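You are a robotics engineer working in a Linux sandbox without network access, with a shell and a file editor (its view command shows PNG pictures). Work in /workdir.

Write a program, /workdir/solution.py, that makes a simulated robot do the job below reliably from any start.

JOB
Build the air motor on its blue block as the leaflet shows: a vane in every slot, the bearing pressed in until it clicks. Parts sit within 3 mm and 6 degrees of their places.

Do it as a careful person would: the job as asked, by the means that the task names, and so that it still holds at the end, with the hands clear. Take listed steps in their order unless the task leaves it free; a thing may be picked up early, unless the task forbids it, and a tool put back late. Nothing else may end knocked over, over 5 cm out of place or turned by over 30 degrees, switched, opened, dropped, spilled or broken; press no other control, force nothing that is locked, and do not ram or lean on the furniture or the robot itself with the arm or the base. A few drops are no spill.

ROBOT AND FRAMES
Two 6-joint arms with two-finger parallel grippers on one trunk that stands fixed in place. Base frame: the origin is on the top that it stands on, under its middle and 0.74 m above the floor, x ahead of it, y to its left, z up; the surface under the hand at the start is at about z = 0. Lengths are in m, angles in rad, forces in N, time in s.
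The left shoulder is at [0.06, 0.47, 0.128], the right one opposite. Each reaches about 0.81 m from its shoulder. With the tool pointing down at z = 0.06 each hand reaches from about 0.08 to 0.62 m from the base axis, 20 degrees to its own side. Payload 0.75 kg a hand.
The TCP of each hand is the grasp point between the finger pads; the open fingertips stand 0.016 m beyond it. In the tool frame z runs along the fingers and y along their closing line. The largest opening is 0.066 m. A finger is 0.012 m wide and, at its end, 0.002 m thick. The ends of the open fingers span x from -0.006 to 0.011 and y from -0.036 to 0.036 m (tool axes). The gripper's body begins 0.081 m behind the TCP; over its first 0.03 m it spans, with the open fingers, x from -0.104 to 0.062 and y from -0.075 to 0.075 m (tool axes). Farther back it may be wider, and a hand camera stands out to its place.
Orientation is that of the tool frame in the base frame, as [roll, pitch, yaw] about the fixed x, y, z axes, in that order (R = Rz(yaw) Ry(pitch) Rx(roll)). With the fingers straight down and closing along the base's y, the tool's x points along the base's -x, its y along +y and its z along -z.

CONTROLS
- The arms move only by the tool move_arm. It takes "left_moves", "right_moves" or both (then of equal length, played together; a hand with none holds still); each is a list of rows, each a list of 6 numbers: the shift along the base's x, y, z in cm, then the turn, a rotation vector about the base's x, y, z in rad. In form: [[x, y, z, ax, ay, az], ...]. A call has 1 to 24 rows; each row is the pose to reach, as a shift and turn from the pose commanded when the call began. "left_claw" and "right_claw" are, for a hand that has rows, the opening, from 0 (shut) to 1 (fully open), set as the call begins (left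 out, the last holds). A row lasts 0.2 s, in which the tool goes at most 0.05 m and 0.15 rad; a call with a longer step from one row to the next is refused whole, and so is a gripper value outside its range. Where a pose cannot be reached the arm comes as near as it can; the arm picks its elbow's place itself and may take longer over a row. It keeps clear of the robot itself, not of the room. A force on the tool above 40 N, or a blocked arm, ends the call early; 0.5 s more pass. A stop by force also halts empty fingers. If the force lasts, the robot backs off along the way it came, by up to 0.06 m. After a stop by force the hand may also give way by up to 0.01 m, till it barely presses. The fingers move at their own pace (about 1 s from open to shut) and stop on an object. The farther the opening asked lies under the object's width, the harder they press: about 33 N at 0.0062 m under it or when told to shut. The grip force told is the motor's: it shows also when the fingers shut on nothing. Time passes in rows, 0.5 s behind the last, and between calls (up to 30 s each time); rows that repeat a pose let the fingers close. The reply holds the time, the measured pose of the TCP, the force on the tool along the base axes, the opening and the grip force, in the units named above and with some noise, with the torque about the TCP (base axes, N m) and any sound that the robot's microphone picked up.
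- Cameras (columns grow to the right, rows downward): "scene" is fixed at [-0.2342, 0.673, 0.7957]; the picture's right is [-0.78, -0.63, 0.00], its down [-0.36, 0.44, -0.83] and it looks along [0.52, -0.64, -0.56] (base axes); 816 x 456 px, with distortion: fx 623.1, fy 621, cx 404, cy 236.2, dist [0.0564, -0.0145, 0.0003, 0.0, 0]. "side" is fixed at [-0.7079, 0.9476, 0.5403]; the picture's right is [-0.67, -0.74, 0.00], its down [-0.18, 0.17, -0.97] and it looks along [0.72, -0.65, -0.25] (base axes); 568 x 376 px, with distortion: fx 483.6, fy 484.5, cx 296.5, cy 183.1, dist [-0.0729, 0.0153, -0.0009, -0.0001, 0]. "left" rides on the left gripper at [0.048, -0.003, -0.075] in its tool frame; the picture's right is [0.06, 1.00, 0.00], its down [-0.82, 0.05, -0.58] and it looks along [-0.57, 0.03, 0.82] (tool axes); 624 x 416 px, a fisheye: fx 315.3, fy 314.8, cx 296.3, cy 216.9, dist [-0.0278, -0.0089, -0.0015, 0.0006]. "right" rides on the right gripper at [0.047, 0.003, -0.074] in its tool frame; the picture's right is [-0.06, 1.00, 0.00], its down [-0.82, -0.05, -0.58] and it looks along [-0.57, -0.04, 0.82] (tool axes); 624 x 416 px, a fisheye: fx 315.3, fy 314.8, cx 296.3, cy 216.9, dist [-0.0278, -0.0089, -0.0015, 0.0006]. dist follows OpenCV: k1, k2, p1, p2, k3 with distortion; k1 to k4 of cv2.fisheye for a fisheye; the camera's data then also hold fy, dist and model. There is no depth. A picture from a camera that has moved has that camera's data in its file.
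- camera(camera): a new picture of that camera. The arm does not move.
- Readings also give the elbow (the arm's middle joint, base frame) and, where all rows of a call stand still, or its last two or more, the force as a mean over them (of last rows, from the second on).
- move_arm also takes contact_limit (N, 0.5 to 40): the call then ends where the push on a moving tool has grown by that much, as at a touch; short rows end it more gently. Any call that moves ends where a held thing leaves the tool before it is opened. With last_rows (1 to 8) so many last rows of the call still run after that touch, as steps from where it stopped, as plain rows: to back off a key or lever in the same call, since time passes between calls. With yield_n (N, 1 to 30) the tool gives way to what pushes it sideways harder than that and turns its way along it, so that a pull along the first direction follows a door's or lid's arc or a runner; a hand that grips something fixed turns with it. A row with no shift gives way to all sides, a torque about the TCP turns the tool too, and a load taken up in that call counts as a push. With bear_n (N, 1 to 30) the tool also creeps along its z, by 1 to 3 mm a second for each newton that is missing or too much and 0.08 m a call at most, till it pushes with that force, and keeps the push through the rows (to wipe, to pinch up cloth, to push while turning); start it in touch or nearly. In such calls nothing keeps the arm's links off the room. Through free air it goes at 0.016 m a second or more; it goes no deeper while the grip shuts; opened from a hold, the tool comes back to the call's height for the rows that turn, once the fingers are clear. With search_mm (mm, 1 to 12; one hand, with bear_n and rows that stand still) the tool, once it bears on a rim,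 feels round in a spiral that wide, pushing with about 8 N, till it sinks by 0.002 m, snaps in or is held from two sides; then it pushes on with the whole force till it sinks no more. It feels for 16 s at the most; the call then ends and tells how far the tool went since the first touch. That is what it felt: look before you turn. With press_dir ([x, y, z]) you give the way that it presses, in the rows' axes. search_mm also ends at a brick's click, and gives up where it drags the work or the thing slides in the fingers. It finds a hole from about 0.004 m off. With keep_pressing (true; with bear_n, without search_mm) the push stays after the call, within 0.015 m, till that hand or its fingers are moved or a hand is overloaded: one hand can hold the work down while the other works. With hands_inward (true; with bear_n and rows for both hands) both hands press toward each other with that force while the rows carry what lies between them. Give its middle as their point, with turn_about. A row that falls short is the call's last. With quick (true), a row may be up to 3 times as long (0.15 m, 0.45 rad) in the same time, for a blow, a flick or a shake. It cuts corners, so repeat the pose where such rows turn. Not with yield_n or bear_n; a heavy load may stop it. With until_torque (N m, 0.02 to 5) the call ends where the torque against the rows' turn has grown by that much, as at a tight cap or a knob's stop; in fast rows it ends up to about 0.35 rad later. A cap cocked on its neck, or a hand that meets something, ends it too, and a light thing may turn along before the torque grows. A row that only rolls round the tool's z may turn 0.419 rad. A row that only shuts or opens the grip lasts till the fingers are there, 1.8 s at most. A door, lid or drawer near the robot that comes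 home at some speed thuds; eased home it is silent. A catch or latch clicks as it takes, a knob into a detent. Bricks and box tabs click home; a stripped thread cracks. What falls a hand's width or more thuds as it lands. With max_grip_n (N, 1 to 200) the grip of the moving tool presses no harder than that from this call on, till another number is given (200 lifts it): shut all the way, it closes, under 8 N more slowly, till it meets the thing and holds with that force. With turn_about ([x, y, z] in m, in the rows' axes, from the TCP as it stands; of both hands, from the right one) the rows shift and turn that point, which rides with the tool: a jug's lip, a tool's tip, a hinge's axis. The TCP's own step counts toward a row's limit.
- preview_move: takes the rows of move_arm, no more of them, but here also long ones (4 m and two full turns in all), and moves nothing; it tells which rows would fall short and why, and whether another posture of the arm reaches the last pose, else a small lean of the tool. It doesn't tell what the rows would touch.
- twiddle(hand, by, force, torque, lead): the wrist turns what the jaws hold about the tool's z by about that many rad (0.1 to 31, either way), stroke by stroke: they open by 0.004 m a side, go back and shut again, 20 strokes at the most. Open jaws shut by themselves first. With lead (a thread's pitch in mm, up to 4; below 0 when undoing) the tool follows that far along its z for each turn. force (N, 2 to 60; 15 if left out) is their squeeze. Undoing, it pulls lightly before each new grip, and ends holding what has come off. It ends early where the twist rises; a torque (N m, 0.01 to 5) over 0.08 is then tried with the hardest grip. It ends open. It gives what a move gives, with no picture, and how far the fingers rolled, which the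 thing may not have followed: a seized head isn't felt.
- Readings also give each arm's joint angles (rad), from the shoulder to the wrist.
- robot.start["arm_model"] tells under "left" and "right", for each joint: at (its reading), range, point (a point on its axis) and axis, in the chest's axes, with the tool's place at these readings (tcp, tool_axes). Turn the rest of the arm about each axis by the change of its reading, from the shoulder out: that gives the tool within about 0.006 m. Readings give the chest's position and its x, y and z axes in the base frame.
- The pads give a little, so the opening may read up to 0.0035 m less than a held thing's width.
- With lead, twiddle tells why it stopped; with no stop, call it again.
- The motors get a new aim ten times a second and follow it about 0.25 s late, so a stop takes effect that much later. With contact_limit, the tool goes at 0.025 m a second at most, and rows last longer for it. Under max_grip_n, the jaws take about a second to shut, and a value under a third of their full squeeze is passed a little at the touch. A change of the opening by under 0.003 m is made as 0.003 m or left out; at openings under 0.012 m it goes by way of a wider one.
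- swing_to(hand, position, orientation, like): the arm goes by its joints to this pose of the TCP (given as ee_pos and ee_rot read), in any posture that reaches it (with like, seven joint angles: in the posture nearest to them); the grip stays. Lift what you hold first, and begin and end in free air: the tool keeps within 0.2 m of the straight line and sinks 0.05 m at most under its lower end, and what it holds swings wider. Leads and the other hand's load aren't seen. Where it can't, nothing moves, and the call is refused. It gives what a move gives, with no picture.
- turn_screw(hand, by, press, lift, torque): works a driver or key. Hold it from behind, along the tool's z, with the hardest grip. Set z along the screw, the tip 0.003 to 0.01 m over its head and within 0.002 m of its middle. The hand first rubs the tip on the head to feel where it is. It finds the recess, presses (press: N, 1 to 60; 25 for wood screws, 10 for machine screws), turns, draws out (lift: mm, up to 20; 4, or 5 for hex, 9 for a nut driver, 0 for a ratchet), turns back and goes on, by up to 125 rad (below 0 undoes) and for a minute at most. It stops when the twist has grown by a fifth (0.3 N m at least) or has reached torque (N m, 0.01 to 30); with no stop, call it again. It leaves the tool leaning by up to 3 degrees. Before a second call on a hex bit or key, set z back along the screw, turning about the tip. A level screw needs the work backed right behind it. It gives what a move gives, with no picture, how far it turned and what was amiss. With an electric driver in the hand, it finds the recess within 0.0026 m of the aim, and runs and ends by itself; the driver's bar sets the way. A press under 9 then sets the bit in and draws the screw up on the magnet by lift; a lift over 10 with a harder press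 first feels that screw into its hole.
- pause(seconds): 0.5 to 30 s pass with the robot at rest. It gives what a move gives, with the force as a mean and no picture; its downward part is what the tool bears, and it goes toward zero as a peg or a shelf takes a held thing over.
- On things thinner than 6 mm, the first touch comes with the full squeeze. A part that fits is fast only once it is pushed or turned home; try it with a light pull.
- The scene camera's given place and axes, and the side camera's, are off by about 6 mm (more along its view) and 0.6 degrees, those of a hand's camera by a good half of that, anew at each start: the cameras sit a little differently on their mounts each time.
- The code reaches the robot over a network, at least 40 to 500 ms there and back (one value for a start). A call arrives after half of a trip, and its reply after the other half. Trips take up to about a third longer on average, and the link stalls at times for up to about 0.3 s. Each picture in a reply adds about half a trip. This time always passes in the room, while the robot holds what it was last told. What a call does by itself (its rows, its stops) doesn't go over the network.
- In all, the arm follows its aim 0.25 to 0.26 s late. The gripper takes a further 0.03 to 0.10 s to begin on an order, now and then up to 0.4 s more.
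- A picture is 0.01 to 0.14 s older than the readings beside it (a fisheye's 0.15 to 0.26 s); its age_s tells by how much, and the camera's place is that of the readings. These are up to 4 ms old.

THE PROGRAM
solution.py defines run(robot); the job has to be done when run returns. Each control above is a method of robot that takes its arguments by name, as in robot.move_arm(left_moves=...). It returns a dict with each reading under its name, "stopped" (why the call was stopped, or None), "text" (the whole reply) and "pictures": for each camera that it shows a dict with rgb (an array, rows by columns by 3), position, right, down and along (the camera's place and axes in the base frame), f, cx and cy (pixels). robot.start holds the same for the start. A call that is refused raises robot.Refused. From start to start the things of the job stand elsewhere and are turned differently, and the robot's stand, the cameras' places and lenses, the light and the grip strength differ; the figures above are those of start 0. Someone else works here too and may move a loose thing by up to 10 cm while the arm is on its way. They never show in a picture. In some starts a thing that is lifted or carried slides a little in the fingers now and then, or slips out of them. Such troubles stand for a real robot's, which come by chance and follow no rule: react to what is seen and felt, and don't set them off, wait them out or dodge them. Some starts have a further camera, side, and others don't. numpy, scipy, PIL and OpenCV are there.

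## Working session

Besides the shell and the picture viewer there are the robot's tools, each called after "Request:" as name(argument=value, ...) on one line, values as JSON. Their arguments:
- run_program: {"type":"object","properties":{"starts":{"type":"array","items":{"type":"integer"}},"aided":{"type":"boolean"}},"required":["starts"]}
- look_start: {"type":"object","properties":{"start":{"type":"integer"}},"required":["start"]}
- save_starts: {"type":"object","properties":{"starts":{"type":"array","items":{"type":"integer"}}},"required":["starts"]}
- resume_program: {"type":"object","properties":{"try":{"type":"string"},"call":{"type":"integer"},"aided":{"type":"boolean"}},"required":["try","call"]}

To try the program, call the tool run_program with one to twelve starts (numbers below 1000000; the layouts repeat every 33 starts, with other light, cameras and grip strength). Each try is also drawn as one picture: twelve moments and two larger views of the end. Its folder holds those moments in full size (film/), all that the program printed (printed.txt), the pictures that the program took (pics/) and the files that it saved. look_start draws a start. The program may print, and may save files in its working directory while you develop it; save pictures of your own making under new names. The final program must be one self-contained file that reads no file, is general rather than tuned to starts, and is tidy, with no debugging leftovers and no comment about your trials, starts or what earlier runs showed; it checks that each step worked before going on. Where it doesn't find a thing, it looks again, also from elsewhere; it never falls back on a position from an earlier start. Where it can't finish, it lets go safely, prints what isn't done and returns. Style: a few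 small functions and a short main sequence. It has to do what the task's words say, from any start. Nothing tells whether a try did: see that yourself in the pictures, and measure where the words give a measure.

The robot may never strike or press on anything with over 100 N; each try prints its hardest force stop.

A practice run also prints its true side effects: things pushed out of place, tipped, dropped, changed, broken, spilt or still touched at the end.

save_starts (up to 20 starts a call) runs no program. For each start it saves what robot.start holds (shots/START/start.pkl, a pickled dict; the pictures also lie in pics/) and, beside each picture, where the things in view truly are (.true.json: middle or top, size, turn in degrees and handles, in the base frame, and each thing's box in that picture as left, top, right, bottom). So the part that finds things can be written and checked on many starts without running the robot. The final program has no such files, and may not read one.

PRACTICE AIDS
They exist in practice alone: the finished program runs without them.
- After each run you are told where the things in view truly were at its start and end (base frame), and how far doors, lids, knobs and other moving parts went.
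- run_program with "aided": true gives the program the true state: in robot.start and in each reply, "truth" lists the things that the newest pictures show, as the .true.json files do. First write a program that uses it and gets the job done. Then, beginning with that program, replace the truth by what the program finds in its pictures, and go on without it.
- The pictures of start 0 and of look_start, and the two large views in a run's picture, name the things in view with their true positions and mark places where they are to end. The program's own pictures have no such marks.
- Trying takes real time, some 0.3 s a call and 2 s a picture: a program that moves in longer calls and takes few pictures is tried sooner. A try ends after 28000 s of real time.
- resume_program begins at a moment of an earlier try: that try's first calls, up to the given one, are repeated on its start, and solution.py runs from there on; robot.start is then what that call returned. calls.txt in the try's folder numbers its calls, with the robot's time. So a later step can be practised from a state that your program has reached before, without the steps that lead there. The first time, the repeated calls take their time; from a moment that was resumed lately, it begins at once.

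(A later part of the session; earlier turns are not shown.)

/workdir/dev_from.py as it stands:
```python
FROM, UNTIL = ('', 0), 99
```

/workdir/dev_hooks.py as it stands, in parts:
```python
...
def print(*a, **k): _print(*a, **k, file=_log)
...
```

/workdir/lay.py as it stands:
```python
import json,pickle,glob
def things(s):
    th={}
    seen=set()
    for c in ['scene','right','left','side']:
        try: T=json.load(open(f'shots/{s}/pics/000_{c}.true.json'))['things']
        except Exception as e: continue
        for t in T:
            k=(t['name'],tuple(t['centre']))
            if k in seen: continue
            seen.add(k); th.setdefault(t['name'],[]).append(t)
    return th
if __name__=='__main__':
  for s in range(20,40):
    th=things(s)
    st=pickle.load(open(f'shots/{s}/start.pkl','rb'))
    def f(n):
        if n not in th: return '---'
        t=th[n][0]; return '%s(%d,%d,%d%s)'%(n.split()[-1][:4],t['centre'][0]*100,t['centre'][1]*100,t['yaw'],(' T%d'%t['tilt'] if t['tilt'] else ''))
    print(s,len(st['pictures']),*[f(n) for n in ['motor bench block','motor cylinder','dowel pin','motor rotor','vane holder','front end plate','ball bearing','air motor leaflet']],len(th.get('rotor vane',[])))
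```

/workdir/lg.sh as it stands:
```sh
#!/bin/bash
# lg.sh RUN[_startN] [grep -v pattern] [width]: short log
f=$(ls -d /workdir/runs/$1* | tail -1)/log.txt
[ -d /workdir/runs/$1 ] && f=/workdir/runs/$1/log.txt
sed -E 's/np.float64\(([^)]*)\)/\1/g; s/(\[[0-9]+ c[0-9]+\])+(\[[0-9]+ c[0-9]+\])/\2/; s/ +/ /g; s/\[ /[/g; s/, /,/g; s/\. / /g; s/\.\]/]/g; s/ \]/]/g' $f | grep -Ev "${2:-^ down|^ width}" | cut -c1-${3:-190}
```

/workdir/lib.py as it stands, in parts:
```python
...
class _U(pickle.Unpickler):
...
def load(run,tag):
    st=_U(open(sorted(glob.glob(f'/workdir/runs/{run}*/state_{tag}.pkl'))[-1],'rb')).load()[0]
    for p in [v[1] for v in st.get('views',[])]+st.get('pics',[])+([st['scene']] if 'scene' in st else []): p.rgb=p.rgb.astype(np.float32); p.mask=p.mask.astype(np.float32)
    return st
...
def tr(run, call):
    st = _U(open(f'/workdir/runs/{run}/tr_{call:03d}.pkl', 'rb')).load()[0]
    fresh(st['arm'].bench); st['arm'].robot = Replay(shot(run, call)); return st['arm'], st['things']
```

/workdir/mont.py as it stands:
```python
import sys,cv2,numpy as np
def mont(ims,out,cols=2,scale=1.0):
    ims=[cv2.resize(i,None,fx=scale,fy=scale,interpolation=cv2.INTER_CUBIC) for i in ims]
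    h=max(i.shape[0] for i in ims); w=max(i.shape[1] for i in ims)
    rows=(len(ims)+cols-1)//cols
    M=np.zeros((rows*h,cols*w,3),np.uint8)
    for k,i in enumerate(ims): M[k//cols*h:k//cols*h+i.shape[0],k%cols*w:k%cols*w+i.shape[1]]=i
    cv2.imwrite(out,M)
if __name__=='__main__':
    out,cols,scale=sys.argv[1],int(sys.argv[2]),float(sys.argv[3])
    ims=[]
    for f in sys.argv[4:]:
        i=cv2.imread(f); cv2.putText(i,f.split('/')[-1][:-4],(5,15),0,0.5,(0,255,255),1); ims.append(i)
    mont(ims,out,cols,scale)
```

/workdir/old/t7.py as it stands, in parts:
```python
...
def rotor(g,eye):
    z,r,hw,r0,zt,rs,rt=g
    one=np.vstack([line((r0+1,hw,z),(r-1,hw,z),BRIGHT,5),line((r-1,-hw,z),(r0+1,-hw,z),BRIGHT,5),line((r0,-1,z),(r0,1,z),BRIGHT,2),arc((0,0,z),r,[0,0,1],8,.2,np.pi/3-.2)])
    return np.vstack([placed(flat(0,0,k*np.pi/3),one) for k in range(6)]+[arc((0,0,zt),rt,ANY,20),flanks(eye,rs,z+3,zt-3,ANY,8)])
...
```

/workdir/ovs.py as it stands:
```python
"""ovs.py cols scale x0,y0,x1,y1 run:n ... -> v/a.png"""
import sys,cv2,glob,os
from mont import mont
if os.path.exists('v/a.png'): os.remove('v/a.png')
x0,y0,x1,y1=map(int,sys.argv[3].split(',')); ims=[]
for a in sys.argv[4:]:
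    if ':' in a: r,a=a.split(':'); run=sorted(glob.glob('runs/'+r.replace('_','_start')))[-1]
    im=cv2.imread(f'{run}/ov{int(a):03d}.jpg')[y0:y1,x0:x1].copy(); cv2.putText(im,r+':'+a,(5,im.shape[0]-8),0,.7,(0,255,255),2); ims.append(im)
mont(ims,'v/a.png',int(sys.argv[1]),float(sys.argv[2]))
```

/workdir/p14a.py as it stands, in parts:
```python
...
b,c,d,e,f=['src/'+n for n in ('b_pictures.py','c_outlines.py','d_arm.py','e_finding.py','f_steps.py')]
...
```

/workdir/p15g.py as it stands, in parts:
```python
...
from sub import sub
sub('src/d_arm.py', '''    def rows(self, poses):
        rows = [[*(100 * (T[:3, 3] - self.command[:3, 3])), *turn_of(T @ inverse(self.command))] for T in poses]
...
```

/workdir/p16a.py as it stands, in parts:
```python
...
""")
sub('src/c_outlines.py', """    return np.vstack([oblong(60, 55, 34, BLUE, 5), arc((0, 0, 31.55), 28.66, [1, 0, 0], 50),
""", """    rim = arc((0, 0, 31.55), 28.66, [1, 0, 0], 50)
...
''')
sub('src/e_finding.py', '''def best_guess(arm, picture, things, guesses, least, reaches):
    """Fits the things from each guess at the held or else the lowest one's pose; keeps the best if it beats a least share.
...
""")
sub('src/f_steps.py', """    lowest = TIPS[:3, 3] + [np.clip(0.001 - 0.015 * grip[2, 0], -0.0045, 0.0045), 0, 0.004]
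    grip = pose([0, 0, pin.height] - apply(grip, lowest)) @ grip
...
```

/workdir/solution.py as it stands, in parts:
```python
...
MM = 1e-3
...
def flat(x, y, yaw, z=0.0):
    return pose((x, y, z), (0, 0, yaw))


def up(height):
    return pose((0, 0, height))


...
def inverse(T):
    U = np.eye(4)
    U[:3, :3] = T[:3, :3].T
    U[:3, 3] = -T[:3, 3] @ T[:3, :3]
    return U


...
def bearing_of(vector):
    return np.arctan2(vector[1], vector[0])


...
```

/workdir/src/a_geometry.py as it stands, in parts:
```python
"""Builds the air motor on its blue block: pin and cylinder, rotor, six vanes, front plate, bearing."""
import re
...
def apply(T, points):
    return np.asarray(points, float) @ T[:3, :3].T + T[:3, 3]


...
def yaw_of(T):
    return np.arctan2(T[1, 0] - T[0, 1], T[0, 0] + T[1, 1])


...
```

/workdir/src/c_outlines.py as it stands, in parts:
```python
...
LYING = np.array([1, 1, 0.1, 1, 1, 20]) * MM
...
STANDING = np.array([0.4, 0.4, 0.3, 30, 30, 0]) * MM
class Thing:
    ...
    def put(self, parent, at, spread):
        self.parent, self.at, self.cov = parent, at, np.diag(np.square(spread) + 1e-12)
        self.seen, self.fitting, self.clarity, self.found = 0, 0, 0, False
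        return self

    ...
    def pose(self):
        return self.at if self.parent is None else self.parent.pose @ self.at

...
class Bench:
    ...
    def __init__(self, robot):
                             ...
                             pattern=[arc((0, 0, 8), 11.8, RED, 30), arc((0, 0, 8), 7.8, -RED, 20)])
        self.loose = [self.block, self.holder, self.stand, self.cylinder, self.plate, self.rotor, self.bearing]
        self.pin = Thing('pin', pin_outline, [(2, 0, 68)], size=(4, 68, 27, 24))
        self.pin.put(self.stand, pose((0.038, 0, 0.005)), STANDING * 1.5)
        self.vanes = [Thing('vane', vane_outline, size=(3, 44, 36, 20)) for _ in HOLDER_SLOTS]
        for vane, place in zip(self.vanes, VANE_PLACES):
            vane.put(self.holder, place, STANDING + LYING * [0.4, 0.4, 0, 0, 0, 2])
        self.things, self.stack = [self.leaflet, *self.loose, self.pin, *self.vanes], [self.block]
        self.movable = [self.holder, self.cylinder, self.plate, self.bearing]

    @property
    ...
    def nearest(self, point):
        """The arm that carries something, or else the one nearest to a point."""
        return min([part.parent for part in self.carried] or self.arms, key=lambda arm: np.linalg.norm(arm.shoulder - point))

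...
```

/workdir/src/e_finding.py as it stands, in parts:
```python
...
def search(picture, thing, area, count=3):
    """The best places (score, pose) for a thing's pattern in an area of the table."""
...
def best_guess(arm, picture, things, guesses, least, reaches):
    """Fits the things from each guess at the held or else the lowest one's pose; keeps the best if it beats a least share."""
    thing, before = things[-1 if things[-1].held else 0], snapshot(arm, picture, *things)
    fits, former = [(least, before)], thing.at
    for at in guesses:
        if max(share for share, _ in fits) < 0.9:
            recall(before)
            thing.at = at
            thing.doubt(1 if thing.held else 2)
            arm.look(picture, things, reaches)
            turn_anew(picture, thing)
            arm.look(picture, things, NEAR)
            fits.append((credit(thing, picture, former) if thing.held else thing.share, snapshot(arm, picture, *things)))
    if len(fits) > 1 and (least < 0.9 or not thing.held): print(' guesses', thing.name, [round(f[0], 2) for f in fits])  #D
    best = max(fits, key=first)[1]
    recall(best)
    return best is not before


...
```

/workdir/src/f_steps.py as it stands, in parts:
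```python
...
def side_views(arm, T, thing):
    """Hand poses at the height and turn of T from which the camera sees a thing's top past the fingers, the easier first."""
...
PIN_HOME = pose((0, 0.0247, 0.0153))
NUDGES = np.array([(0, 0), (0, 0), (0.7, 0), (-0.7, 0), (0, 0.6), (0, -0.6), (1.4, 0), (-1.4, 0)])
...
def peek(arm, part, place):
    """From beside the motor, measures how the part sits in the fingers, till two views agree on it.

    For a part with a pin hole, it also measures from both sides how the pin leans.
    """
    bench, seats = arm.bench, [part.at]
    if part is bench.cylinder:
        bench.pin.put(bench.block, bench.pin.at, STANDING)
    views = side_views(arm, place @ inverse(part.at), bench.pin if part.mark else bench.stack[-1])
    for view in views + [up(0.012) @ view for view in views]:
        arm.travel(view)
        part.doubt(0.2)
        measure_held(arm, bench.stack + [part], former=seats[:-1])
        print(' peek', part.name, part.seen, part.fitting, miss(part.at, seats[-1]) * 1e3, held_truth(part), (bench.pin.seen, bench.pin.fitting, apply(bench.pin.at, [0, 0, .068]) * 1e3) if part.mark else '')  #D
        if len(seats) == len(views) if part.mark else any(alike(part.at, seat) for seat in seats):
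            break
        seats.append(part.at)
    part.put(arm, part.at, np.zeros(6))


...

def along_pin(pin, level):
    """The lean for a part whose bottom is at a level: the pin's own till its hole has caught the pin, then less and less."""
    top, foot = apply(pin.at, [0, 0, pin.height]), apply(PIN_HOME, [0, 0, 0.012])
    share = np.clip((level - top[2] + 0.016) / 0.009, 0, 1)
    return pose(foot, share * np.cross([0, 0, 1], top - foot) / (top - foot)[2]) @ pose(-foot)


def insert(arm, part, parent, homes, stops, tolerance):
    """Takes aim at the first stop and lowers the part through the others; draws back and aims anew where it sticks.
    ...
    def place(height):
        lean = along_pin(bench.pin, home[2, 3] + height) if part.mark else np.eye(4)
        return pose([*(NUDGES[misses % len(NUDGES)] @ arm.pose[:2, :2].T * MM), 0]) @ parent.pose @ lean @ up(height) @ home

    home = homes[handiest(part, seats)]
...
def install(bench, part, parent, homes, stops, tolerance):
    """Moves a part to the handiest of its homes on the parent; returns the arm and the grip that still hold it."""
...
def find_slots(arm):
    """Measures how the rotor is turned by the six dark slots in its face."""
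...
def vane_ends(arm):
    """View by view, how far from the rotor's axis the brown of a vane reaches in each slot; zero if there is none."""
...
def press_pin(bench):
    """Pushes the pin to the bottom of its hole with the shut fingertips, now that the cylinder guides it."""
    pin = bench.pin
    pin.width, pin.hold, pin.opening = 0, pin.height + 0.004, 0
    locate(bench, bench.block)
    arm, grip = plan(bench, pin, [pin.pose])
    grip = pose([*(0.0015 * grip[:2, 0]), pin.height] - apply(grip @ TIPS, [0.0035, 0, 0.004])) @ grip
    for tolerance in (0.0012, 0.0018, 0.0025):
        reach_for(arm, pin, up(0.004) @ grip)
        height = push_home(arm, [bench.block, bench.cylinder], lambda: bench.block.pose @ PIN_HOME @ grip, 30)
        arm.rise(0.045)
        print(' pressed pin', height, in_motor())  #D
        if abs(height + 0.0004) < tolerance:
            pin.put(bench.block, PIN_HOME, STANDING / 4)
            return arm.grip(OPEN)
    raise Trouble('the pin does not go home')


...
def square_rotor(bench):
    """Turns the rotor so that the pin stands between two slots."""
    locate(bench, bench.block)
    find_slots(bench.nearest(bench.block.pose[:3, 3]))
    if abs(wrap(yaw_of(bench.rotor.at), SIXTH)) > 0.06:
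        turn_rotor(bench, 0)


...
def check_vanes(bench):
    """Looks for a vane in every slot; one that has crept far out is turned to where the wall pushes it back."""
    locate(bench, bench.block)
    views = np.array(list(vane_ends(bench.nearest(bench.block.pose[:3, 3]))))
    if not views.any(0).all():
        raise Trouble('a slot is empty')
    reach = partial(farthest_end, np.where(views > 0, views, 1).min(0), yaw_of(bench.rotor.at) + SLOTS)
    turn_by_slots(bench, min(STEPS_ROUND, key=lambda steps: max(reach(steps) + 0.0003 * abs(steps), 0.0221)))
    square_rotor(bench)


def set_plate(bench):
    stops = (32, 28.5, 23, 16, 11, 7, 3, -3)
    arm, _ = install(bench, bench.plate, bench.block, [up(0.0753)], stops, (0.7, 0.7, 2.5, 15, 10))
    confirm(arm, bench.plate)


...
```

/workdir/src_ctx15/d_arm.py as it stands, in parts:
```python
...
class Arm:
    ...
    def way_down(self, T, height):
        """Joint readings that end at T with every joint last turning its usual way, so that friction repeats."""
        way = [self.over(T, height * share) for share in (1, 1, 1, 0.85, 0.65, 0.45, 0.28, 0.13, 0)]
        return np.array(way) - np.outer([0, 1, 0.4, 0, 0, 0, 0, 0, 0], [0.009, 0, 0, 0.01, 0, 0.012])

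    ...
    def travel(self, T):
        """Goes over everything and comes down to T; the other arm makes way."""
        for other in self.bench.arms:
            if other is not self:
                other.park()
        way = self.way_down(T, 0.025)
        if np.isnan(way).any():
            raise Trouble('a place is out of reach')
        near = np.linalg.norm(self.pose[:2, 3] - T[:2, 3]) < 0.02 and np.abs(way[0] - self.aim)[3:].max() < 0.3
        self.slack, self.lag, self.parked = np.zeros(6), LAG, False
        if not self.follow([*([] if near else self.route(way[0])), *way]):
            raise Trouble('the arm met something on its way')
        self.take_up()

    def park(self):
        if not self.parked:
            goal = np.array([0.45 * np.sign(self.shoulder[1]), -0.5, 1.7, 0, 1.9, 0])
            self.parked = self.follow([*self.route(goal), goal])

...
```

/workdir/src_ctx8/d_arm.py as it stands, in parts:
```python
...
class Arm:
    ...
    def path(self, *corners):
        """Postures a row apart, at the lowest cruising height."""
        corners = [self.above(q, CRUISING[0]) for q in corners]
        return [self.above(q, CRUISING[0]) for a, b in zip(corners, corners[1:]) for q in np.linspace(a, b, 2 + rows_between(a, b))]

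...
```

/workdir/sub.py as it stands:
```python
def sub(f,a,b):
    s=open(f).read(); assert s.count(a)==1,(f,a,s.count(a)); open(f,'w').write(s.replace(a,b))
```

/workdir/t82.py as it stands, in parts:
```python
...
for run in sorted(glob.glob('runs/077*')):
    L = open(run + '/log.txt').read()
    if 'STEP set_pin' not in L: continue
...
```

```bash
cd /workdir && ./lg.sh 080_start245 'guesses|^ down|^ width' 170 | sed -n '/STEP set_plate/,$p' | sed -E 's/ front plate//' | sed -n '7,34p'; python ovs.py 2 1 200,0,950,560 080_245:298 299 300 307
```

```text
[289 c713] settle [-0.7 0.1 -0.6 1.9 -9.8] [(132,99)]
[290 c716] round [-0.2 -0.56 0.34 3.76 -3.61] [(131,105)]
 held 123 105 [-0.05 -0.12 -0.01 10.18 10.74] true [-3 -0 -1] tilt 0
 peek 123 94 [0.01 0.06 0.26 1.81 -1.06] true [-1 -1 -1] tilt 5 (11,2,array([1.2 ,21.24,82.86]))
 peek 123 101 [0.03 0.01 0.03 1.13 -2.05] true [-1 -0 -1] tilt 4 (11,3,array([1.26,21.15,82.87]))
[297 c726] settle [1 0.3 10 4 4] [(42,41),(55,26),(0,0),(123,101)]
[298 c728] settle [0.4 0.3 -1 4.4 -7.7] [(41,41),(53,37),(0,0),(123,103)]
[299 c730] lower 28.5 [0.4 -0.1 0.3 3.4 5.5] -2.3 [(41,40),(53,33),(0,0),(123,100)] true [-2 -0 -0] tilt 4
[300 c732] lower 23.0 [0.3 -0.3 5.8 4.2 8] 10.1 [(41,40),(53,37),(0,0),(123,100)] true [-2 -1 -0] tilt 4
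 AGAIN
 peek 123 92 [-0.02 0 0.03 0.83 -0.69] true [-2 -2 -2] tilt 4 (11,3,array([1.32,21.2 ,82.86]))
 peek 123 99 [0.01 0.01 -0.01 0.69 -2.31] true [-1 -0 -1] tilt 4 (11,4,array([1.58,21.23,82.88]))
[305 c739] settle [0.4 0.2 10 3.5 -2.7] [(42,41),(57,38),(0,0),(123,99)]
[306 c741] settle [-0.1 -0.3 0.2 3.9 -0.2] [(41,41),(53,40),(0,0),(123,101)]
[307 c743] lower 28.5 [0.4 -0 0.3 4.2 -0] 6.4 [(42,41),(53,35),(0,0),(123,100)] true [-2 -1 -0] tilt 4
[308 c745] lower 23.0 [0.3 -1.3 4.6 9.5 -1.8] 13.5 [(40,39),(59,38),(0,0),(123,52)] true [-2 -2 -0] tilt 6
 AGAIN
 peek 124 92 [0.18 0.8 0.29 7.79 -30.15] true [-1 -2 0] tilt 6 (11,3,array([1.51,21.28,82.9]))
 peek 124 97 [0.01 0.13 0.22 6.94 -3.28] true [-1 -1 -1] tilt 6 (11,1,array([1.38,21.27,82.89]))
[313 c752] settle [-0.1 -0.6 10.7 8 2.7] [(40,40),(41,22),(0,0),(124,99)]
[314 c754] settle [1 -0 -0.1 5 0.2] [(41,41),(52,35),(0,0),(124,96)]
[315 c756] settle [0.1 0.5 0 2.3 0.4] [(41,40),(52,34),(0,0),(124,99)]
[316 c758] lower 28.5 [0.2 0.3 0.2 2.3 0.9] 0.8 [(40,39),(52,32),(0,0),(124,100)] true [-1 -2 -0] tilt 5
[317 c760] lower 23.0 [-0.5 -0.8 4.9 9.7 -0.7] 11.4 [(39,39),(57,32),(0,0),(124,95)] true [-2 -1 -1] tilt 6
 AGAIN
 peek 124 99 [0.02 0.27 0.35 24.44 0.56] true [-1 -2 -0] tilt 6 (11,2,array([1.32,21.33,82.9]))
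 peek 124 101 [-0 0.05 0.1 5.71 -3.36] true [-1 -1 -1] tilt 6 (11,1,array([1.2 ,21.36,82.89]))
[322 c767] settle [-0.4 -0.7 10.7 0.2 3.5] [(38,38),(63,38),(5,4),(124,104)]
```

View /workdir/v/a.png

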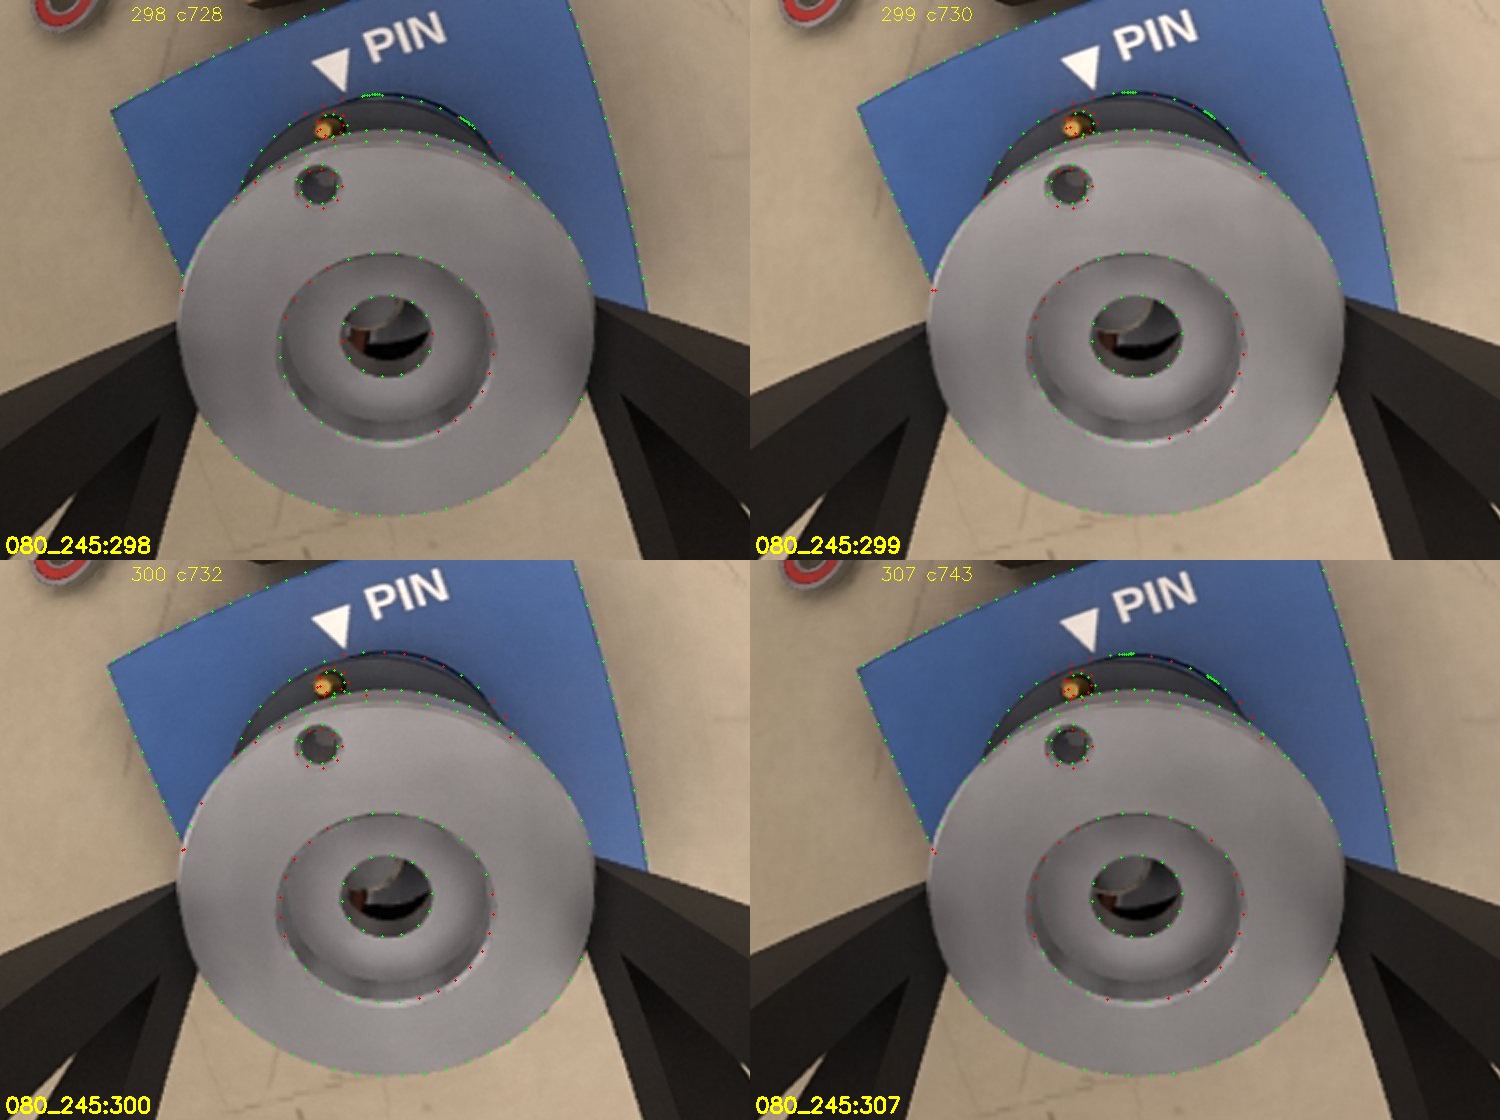

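```bash
cd /workdir && cat > t83.py <<'E'
from lib import *
from lib import _U
import re
for run in sorted(glob.glob('runs/07[27]*') + glob.glob('runs/080*')):
    L = open(run + '/log.txt').read()
    if 'settle front plate' not in L: continue
    pre, L = L.split('STEP set_plate'); L = L.split('STEP set_bearing')[0]
    t = re.findall(r"'cyl ([^']*)'", pre)[-1]; p = re.findall(r"'pin ([^']*)'", pre)[-1]; r = re.findall(r"'rot ([^']*)'", pre)[-1]
    call = int(re.search(r'c(\d+)\] ?settle front', L[L.index(' held'):].replace('\n settle', ' settle')) [1]) if 0 else int(re.search(r'c(\d+)\] lower front', L)[1])
    b = _U(open(f'{run}/tr_{call:03d}.pkl', 'rb')).load()[0]['arm'].bench
    print(run[5:].replace('start', ''), 'pin', (apply(b.pin.at, [0, 0, .068])[:2] * 1e3).round(1), 'hole', (apply(b.cylinder.at, [0, .0247, .045])[:2] * 1e3).round(1), 'cyl', (b.cylinder.at[:2, 3] * 1e3).round(1), round(np.degrees(yaw_of(b.cylinder.at)), 1), 'shaft', (apply(b.rotor.at, [0, 0, .083]) * 1e3).round(1), '|', t, p[:10], r[:10], L.count('AGAIN'))
E
python t83.py | sed -E 's/ +/ /g; s/\[ /[/g'
```

```text
072_199 pin [-0.8 24.6] hole [-0.3 25. ] cyl [0.4 0.3] 1.5 shaft [0.3 0.2 103.6] | [0 0 53] 0/0 [-1 25 48] [0 0 61] 3
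072_200 pin [0.5 25.8] hole [0.3 25.4] cyl [-0.1 0.5] -1.0 shaft [-0.1 0. 103.5] | [0 0 53] 0/0 [0 25 49] [0 0 61] 3
072_211 pin [-0.7 24.8] hole [-0.1 25.1] cyl [-0.4 0.4] -0.4 shaft [0. 0. 103.4] | [-1 0 53] 0/0 [-1 25 48] [0 0 61] 0
072_213 pin [0.2 24.4] hole [0.1 24.5] cyl [-0.2 -0.1] -0.8 shaft [0.3 0.6 103.1] | [-1 -1 53] 0/0 [0 24 48] [0 0 61] 0
072_214 pin [0.8 24.8] hole [0.5 24.9] cyl [0.4 0.2] 0.1 shaft [0.3 0.6 103.7] | [1 0 53] 0/0 [0 25 48] [0 0 61] 0
072_215 pin [-0.1 24.9] hole [-0.5 24.7] cyl [0.1 0. ] 1.1 shaft [0.4 -0. 103.6] | [0 0 53] 0/0 [0 24 49] [0 0 61] 0
072_216 pin [-0.1 24.6] hole [0. 24.8] cyl [-0.3 0.2] -0.9 shaft [0. -0. 103.8] | [-1 0 53] 0/0 [0 24 48] [0 0 61] 0
072_217 pin [0.2 25.1] hole [-0. 25.2] cyl [0.4 0.4] 1.2 shaft [-0.3 0.5 103. ] | [1 1 53] 0/0 [0 25 48] [0 1 61] 0
072_49 pin [1.3 24.8] hole [-0.3 24.8] cyl [0.4 0. ] 1.9 shaft [0.3 0.2 103.2] | [0 0 53] 0/0 [0 24 48] [0 0 61] 0
072_58 pin [-0.7 25.1] hole [-0.4 25.1] cyl [-0.3 0.4] 0.3 shaft [0.7 1. 103.5] | [0 0 53] 0/0 [0 25 48] [0 0 61] 0
077_219 pin [0.5 24.5] hole [0.6 24.9] cyl [0.1 0.2] -1.2 shaft [0.5 0.4 103.6] | [0 0 53] 0/0 [0 24 48] [0 0 61] 1
077_220 pin [-0.8 25. ] hole [-0.3 25.2] cyl [0.6 0.6] 1.9 shaft [0.1 0.4 103.5] | [1 0 53] 2/0 [0 24 48] [1 0 61] 0
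077_221 pin [-0.2 24.7] hole [-0.5 24.9] cyl [0.1 0.3] 1.4 shaft [-0.9 -0.6 103.6] | [1 0 53] 2/0 [0 25 48] [0 0 61] 0
077_222 pin [0.2 25.1] hole [0.2 25. ] cyl [0.2 0.2] -0.3 shaft [-0.3 -0.1 103.2] | [0 0 53] 0/0 [0 24 48] [0 0 61] 0
077_223 pin [0.1 24.7] hole [0.2 25. ] cyl [-0.4 0.3] -1.4 shaft [0.7 0.9 103.5] | [-1 1 53] -2/0 [1 25 55] [0 0 61] 0
077_225 pin [-0.6 24.3] hole [-0.3 24.9] cyl [0.1 0.3] 0.2 shaft [0.3 0.4 103.5] | [1 1 53] 0/0 [-1 25 48] [1 1 61] 0
077_226 pin [-0.2 25.1] hole [-0.9 25. ] cyl [-0.4 0.2] 1.3 shaft [-0.3 0.8 103.6] | [0 0 53] 0/0 [0 25 48] [0 0 61] 0
077_227 pin [0.2 23.7] hole [-0.1 24.6] cyl [0.2 -0.1] 0.7 shaft [-0. 1.2 103.3] | [0 -1 53] 0/0 [0 24 49] [0 0 61] 0
077_228 pin [-1. 24.9] hole [-0.8 24.9] cyl [-0.6 0.3] 0.6 shaft [0.5 0.4 103.2] | [0 0 53] 0/0 [-1 25 48] [0 0 61] 0
077_229 pin [-0.1 24.7] hole [-0.3 24.8] cyl [-0. -0.] 0.9 shaft [-0.2 0.8 103.5] | [0 0 53] 0/0 [-1 25 48] [0 0 61] 0
080_218 pin [1.3 24.7] hole [0.5 24.6] cyl [0.4 0. ] 0.0 shaft [0.1 0.6 103.6] | [0 0 53] 0/0 [1 24 48] [0 0 61] 0
080_230 pin [0.1 25.7] hole [0.8 25.4] cyl [0.7 0.6] -0.2 shaft [-0.1 -0.1 103.4] | [1 1 53] 0/0 [1 25 48] [0 0 61] 1
080_231 pin [1.2 24.7] hole [0.7 24.7] cyl [-0.2 0. ] -1.8 shaft [-0.1 0.6 103.5] | [0 0 53] 0/0 [0 24 48] [0 0 61] 1
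080_232 pin [1.1 24.2] hole [0.6 24.7] cyl [0.7 -0. ] 0.1 shaft [-0.1 -0.3 103.4] | [0 0 53] 0/0 [0 24 48] [-1 -1 61] 0
080_233 pin [0. 24.3] hole [0.4 24.9] cyl [-0.1 0.2] -1.2 shaft [0.6 -0.2 103.5] | [0 0 53] 0/0 [0 24 48] [0 0 61] 0
080_235 pin [0.7 24.2] hole [0.8 24.5] cyl [-0.2 -0.2] -2.5 shaft [-0.2 0.6 103.6] | [0 0 53] -2/0 [0 25 48] [0 0 61] 0
080_236 pin [0.5 25.4] hole [0.4 24.8] cyl [0.2 0.1] 0.0 shaft [-0.1 0.3 103.6] | [0 0 53] 0/0 [0 24 48] [0 0 61] 0
080_237 pin [0.5 25. ] hole [0.3 24.8] cyl [0.3 0.1] -0.2 shaft [0.5 0.4 104. ] | [0 0 53] 0/0 [0 25 48] [0 0 61] 0
080_245 pin [1.3 21.1] hole [0.2 25.5] cyl [0.4 0.7] 0.5 shaft [-0.2 0. 103.6] | [0 1 53] 0/0 [1 25 48] [1 0 61] 23
080_256 pin [-0. 25.] hole [-0.1 25.3] cyl [-0.4 0.6] -0.9 shaft [0.4 0.9 103.2] | [-1 1 53] 0/0 [0 26 48] [0 0 61] 1
080_257 pin [1.2 24. ] hole [0.4 24.5] cyl [-0.1 -0.1] -1.0 shaft [-0.1 0.2 103.4] | [0 0 53] 0/0 [0 24 48] [0 0 61] 3
```

```bash
cd /workdir && cat > p16b.py <<'E'
import sys; sys.path.insert(0,'.')
from sub import sub
F = 'src/f_steps.py'
sub('src/e_finding.py', '''"""Fits the things from each guess at the held or else the lowest one's pose; keeps the best if it beats a least share."""''',
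 '''"""Fits the things from each guess at the held or else the lowest one's pose; keeps the best fit that beats least."""''')
sub('src/d_arm.py', """                other.park()
        way = self.way_down(T, 0.025)
""", """                other.park()
        self.bench.active, way = self, self.way_down(T, 0.025)
""")
sub('src/c_outlines.py', "        self.movable = [self.holder, self.cylinder, self.plate, self.bearing]\n",
 "        self.movable, self.active = [self.holder, self.cylinder, self.plate, self.bearing], None\n")
sub(F, "find_slots(bench.nearest(bench.block.pose[:3, 3]))", "find_slots(bench.active)")
sub(F, "vane_ends(bench.nearest(bench.block.pose[:3, 3]))", "vane_ends(bench.active)")
sub(F, '''    For a part with a pin hole, it also measures from both sides how the pin leans.
    """
    bench, seats = arm.bench, [part.at]
    if part is bench.cylinder:
        bench.pin.put(bench.block, bench.pin.at, STANDING)
    views = side_views(arm, place @ inverse(part.at), bench.pin if part.mark else bench.stack[-1])
''', '''    For the cylinder, it also measures from both sides how the pin leans.
    """
    bench, seats = arm.bench, [part.at]
    if part is bench.cylinder:
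        bench.pin.put(bench.block, bench.pin.at, STANDING)
    views = side_views(arm, place @ inverse(part.at), bench.stack[-1])
''')
sub(F, "if len(seats) == len(views) if part.mark else any(", "if len(seats) == len(views) if part is bench.cylinder else any(")
sub(F, '''def along_pin(pin, level):
    """The lean for a part whose bottom is at a level: the pin's own till its hole has caught the pin, then less and less."""
    top, foot = apply(pin.at, [0, 0, pin.height]), apply(PIN_HOME, [0, 0, 0.012])
    share = np.clip((level - top[2] + 0.016) / 0.009, 0, 1)
''', '''def lead_in(bench, part, level):
    """How a part whose bottom is at a level is held off its way.

    The rotor enters on the bore's wide side; the cylinder leans like the pin till its hole has caught it.
    """
    if part is bench.rotor:
        return pose((0, -0.002 * np.clip((level - 0.042) / 0.016, 0, 1), 0))
    top, foot = apply(bench.pin.at, [0, 0, bench.pin.height]), apply(PIN_HOME, [0, 0, 0.012])
    share = np.clip((level - top[2] + 0.016) / 0.009, 0, 1) * (part is bench.cylinder)
''')
sub(F, '''        lean = along_pin(bench.pin, home[2, 3] + height) if part.mark else np.eye(4)
        return pose([*(NUDGES[misses % len(NUDGES)] @ arm.pose[:2, :2].T * MM), 0]) @ parent.pose @ lean @ up(height) @ home
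''', '''        nudge = pose([*(NUDGES[misses % len(NUDGES)] @ arm.pose[:2, :2].T * MM), 0])
        return nudge @ parent.pose @ lead_in(bench, part, home[2, 3] + height) @ up(height) @ home
''')
sub(F, '''            pin.put(bench.block, PIN_HOME, STANDING / 4)
''', '''            pin.put(bench.block, PIN_HOME, STANDING / 4).play = LYING / 4
''')
sub(F, '''    stops = (32, 28.5, 23, 16, 11, 7, 3, -3)
    arm, _ = install(bench, bench.plate, bench.block, [up(0.0753)], stops, (0.7, 0.7, 2.5, 15, 10))
''', '''    to_pin = apply(bench.pin.at, [0, 0, bench.pin.height]) + apply(bench.cylinder.at, PIN_HOME[:3, 3])
    home = flat(0, 0, np.clip(bearing_of(to_pin) - np.pi / 2, -0.03, 0.03), 0.0753)
    arm, _ = install(bench, bench.plate, bench.block, [home], (32, 28.5, 23, 16, 11, 7, 3, -3), (0.7, 0.7, 2.5, 15, 10))
''')
E
python p16b.py; ./build.sh; awk 'length>125' solution.py;  ./lg.sh 080_start231 'guesses|^ down|^ width|truth' 200 | sed -n '/lower pin/,/STEP press_pin/p' | sed -E "s/ cylinder//; s/array//; s/\] \[[^]]*\] \[[^]]*\] \[[^]]*\] \['/] ['/" | grep -v 'settle' | head -56
```

```text
[46 c117] lower pin 12.4 [-0.1 -0.4 0.7 5 -3.6] 0.8 [(88,70),(35,29)] true [-0 -0 -1] tilt 0
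[47 c119] push 0 [-0.32 0.23 12.96] ['pin [0 25 61] 58/0']
[48 c121] push 2.5 [-0.54 0.11 12.98] ['pin [0 25 61] 58/1']
[49 c123] push 5.0 [-0.12 0.3 12.19] ['pin [0 25 61] 58/0']
[50 c125] push 5.0 [0.02 0.13 10.97] ['pin [0 25 59] 58/0']
[51 c127] push 5.0 [0.06 0.06 9.97] ['pin [0 25 58] 58/0']
[52 c129] push 5.0 [-0.05 0 9.14] ['pin [0 25 58] 58/0']
[53 c131] push 5.0 [-0.15 -0.04 8.32] ['pin [0 25 57] 58/1']
[54 c133] push 5.0 [-0.1 -0.15 8.03] ['pin [0 25 57] 58/1']
[55 c135] push 7.5 [-0.2 -0.33 7.91] ['pin [0 25 57] 58/1']
[56 c137] push 10.0 [-0.13 -2.22 6.63] ['pin [0 27 56] 57/6']
[57 c139] push 10.0 [-0.05 -2.05 6.05] ['pin [0 27 56] 57/5']
[58 c141] eased [-0.11 -2.04 5.97] [-0.75 0.71 5.91] [7.3,4.9,12.2] ['pin [0 27 56] 57/5']
[59 c143] eased [-0.07 -1.93 5.99] [-5.48 2.95 -4.42] [-6.7,-10.6,1.2] ['pin [0 27 56] 57/5']
[61 c149] wide [('block',135,127),('pin',49,8)][62 c149] -> [0.33 -0.58 0.03] [(131,124),(51,31)]
 placed pin [-0.52 1.03 6.36 58.72 2.77] [(131,124),(51,31)] ['pin [0 27 56] 57/5',[]]
TROUBLE set_pin the pin does not sit in its place
plan pin right 1.39 lean 0.15 [0.81 0.1 2.02 0.17 0.85 -0.46] [0.81 0.1 2.02 0.17 0.85 -0.46]
[65 c164] round [0.69 -0.97 0.62 9.38 -3] [(105,81),(51,43)]
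[66 c167] push 0 [0.55 -0.43 12.35] ['pin [0 25 56] 57/2']
[67 c169] push 2.5 [0.61 -0.3 12.33] ['pin [0 25 56] 57/2']
[68 c171] push 5.0 [0.82 0.96 11.9] ['pin [0 24 56] 58/0']
[69 c173] push 7.5 [0.64 1.2 11.13] ['pin [0 24 55] 58/1']
[70 c175] push 7.5 [0.5 1.1 10.82] ['pin [0 24 55] 58/1']
[71 c177] push 10.0 [-0.08 -0.98 9.19] ['pin [1 26 54] 58/4']
[72 c179] push 10.0 [-0.11 -0.97 9.08] ['pin [1 26 54] 58/4']
[73 c181] eased [-0.12 -1.02 9.06] [4.28 -4.7 -0.94] [12.7,14.9,-3.1] ['pin [1 26 54] 58/4']
[74 c183] eased [0.01 -0.87 9.07] [-0.68 -0.49 -1.14] [-7.7,-8.2,-3.7] ['pin [0 26 54] 58/3']
[76 c189] placed pin [-0.05 -0.09 0.25 53.17 0.17] [(137,127),(49,37)] ['pin [0 26 54] 58/3',[]]
CHECKPOINT s4 call 189
STEP set_cylinder
[77 c191] spot True 144 122 [-0.34 0.15] true-off [-1 -2] -1
 relay [1.86 2.03] 1.81 [([0.4 ,-0.35]),array([0.22,-0.02])]
plan right 2.51 lean 0.3 [0.9 0.61 1.33 0.28 1 2.31] [0.91 0.46 1.47 0.02 1.51 -0.01]
[80 c200] round [-0.33 1.03 -0 5.17 5.05] [(119,93)]
 held 114 95 [-0.55 -0.25 0.31 8.86 0.19] true [1 1 0] tilt 1
 peek 114 95 [-0.04 -0.01 0.01 1.37 1.57] true [-0 1 -1] tilt 2 (49,44,([2.64,27.07,92.51]))
 peek 114 97 [-0.04 -0.01 -0.01 1.03 0.93] true [0 1 -1] tilt 4 (49,39,([2.7 ,27.38,92.4]))
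[92 c220] lower 59.6 [0.6 0 -0.2 2.7 -3.5] 0.5 [(48,48),(114,92)] true [-1 0 -2] tilt 4
[93 c222] lower 54.6 [0.4 -0.5 0.7 4.7 0] 1.7 [(48,48),(114,37)] true [0 -0 -1] tilt 4
 AGAIN
[96 c225] peek 102 80 [1.66 3.61 0.14 129.84 35.74] true [-0 0 -1] tilt 5 (49,46,([3.08,29.78,92.23]))
 peek 102 83 [-0.02 -0.02 0.01 0.36 -2.92] true [0 0 -1] tilt 4 (49,38,([3.03,30.32,91.92]))
 AGAIN
[102 c232] peek 104 81 [0.41 -0.45 -2.69 16.43 44.84] true [0 1 -1] tilt 6 (49,41,([3.09,30.53,91.88]))
 peek 104 77 [-0.01 0.08 0.02 1.78 0.91] true [-1 1 -1] tilt 6 (49,41,([2.94,30.3 ,91.87]))
[110 c246] lower 59.6 [-0 -0.4 -0.5 2.5 -2.2] -0.3 [(57,55),(104,78)] true [0 1 -0] tilt 6
[111 c248] lower 54.6 [-0.6 -1 2.8 1.4 -1] 5.8 [(60,58),(104,77)] true [-0 1 -1] tilt 5
[112 c250] lower 50.6 [-3.1 -0.7 6.1 19.4 -1.7] -0.1 [(64,62),(104,53)] true [-0 0 -1] tilt 2
[113 c252] lower 45.6 [-2.2 0.5 3.5 10.7 -3.6] 1.4 [(60,50),(104,25)] true [-1 0 0] tilt 8
 AGAIN
[116 c255] peek 134 102 [2.73 3.7 0.52 146.78 -9.68] true [0 0 -1] tilt 3 (49,43,([2.49,29.46,91.92]))
 peek 134 98 [-0.03 -0.03 -0.03 0.76 1.27] true [-0 0 -1] tilt 3 (49,38,([2.22,29.2 ,91.87]))
[122 c265] lower 59.6 [0.8 0.2 -0.5 0.9 -0.8] 0.6 [(71,70),(134,98)] true [-1 0 -0] tilt 4
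[123 c267] lower 54.6 [-0.1 -0.6 2.3 4.8 -0.4] 5.5 [(72,68),(134,96)] true [-1 0 0] tilt 4
[124 c269] lower 50.6 [-3.4 -1.2 6 11.9 4.1] -0.4 [(78,72),(134,104)] true [0 1 -0] tilt 3
```

```bash
cd /workdir && ls runs | tail -15 && wc -l src/*.py solution.py && cat build.sh from.sh
```

```text
077_start228
077_start229
079_start224
080_start218
080_start230
080_start231
080_start232
080_start233
080_start234
080_start235
080_start236
080_start237
080_start245
080_start256
080_start257
   116 src/a_geometry.py
   130 src/b_pictures.py
   311 src/c_outlines.py
   292 src/d_arm.py
   305 src/e_finding.py
   724 src/f_steps.py
  1837 solution.py
  3715 total
#!/bin/bash
# build.sh [dev files...]: concatenates src/ (+ dev files) into solution.py; with no dev files, lines ending in #D are left out
cd /workdir
if [ $# -eq 0 ]; then cat src/*.py | grep -v '#D$' > solution.py; else cat src/*.py "$@" > solution.py; fi
python -c "import ast;ast.parse(open('solution.py').read())"
#!/bin/bash
# from.sh RUN STEP [UNTIL]: dev build that resumes from checkpoint sSTEP of RUN ('' 0 = from the beginning)
cd /workdir; echo "FROM, UNTIL = ('$1', $2), ${3:-99}" > dev_from.py; ./build.sh dev_hooks.py dev_from.py
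if [ -n "$1" ]; then ls -d runs/$1*; grep -h "CHECKPOINT s$2 " runs/$1*/log.txt | sed 's/.*CHECK/CHECK/'; fi
```

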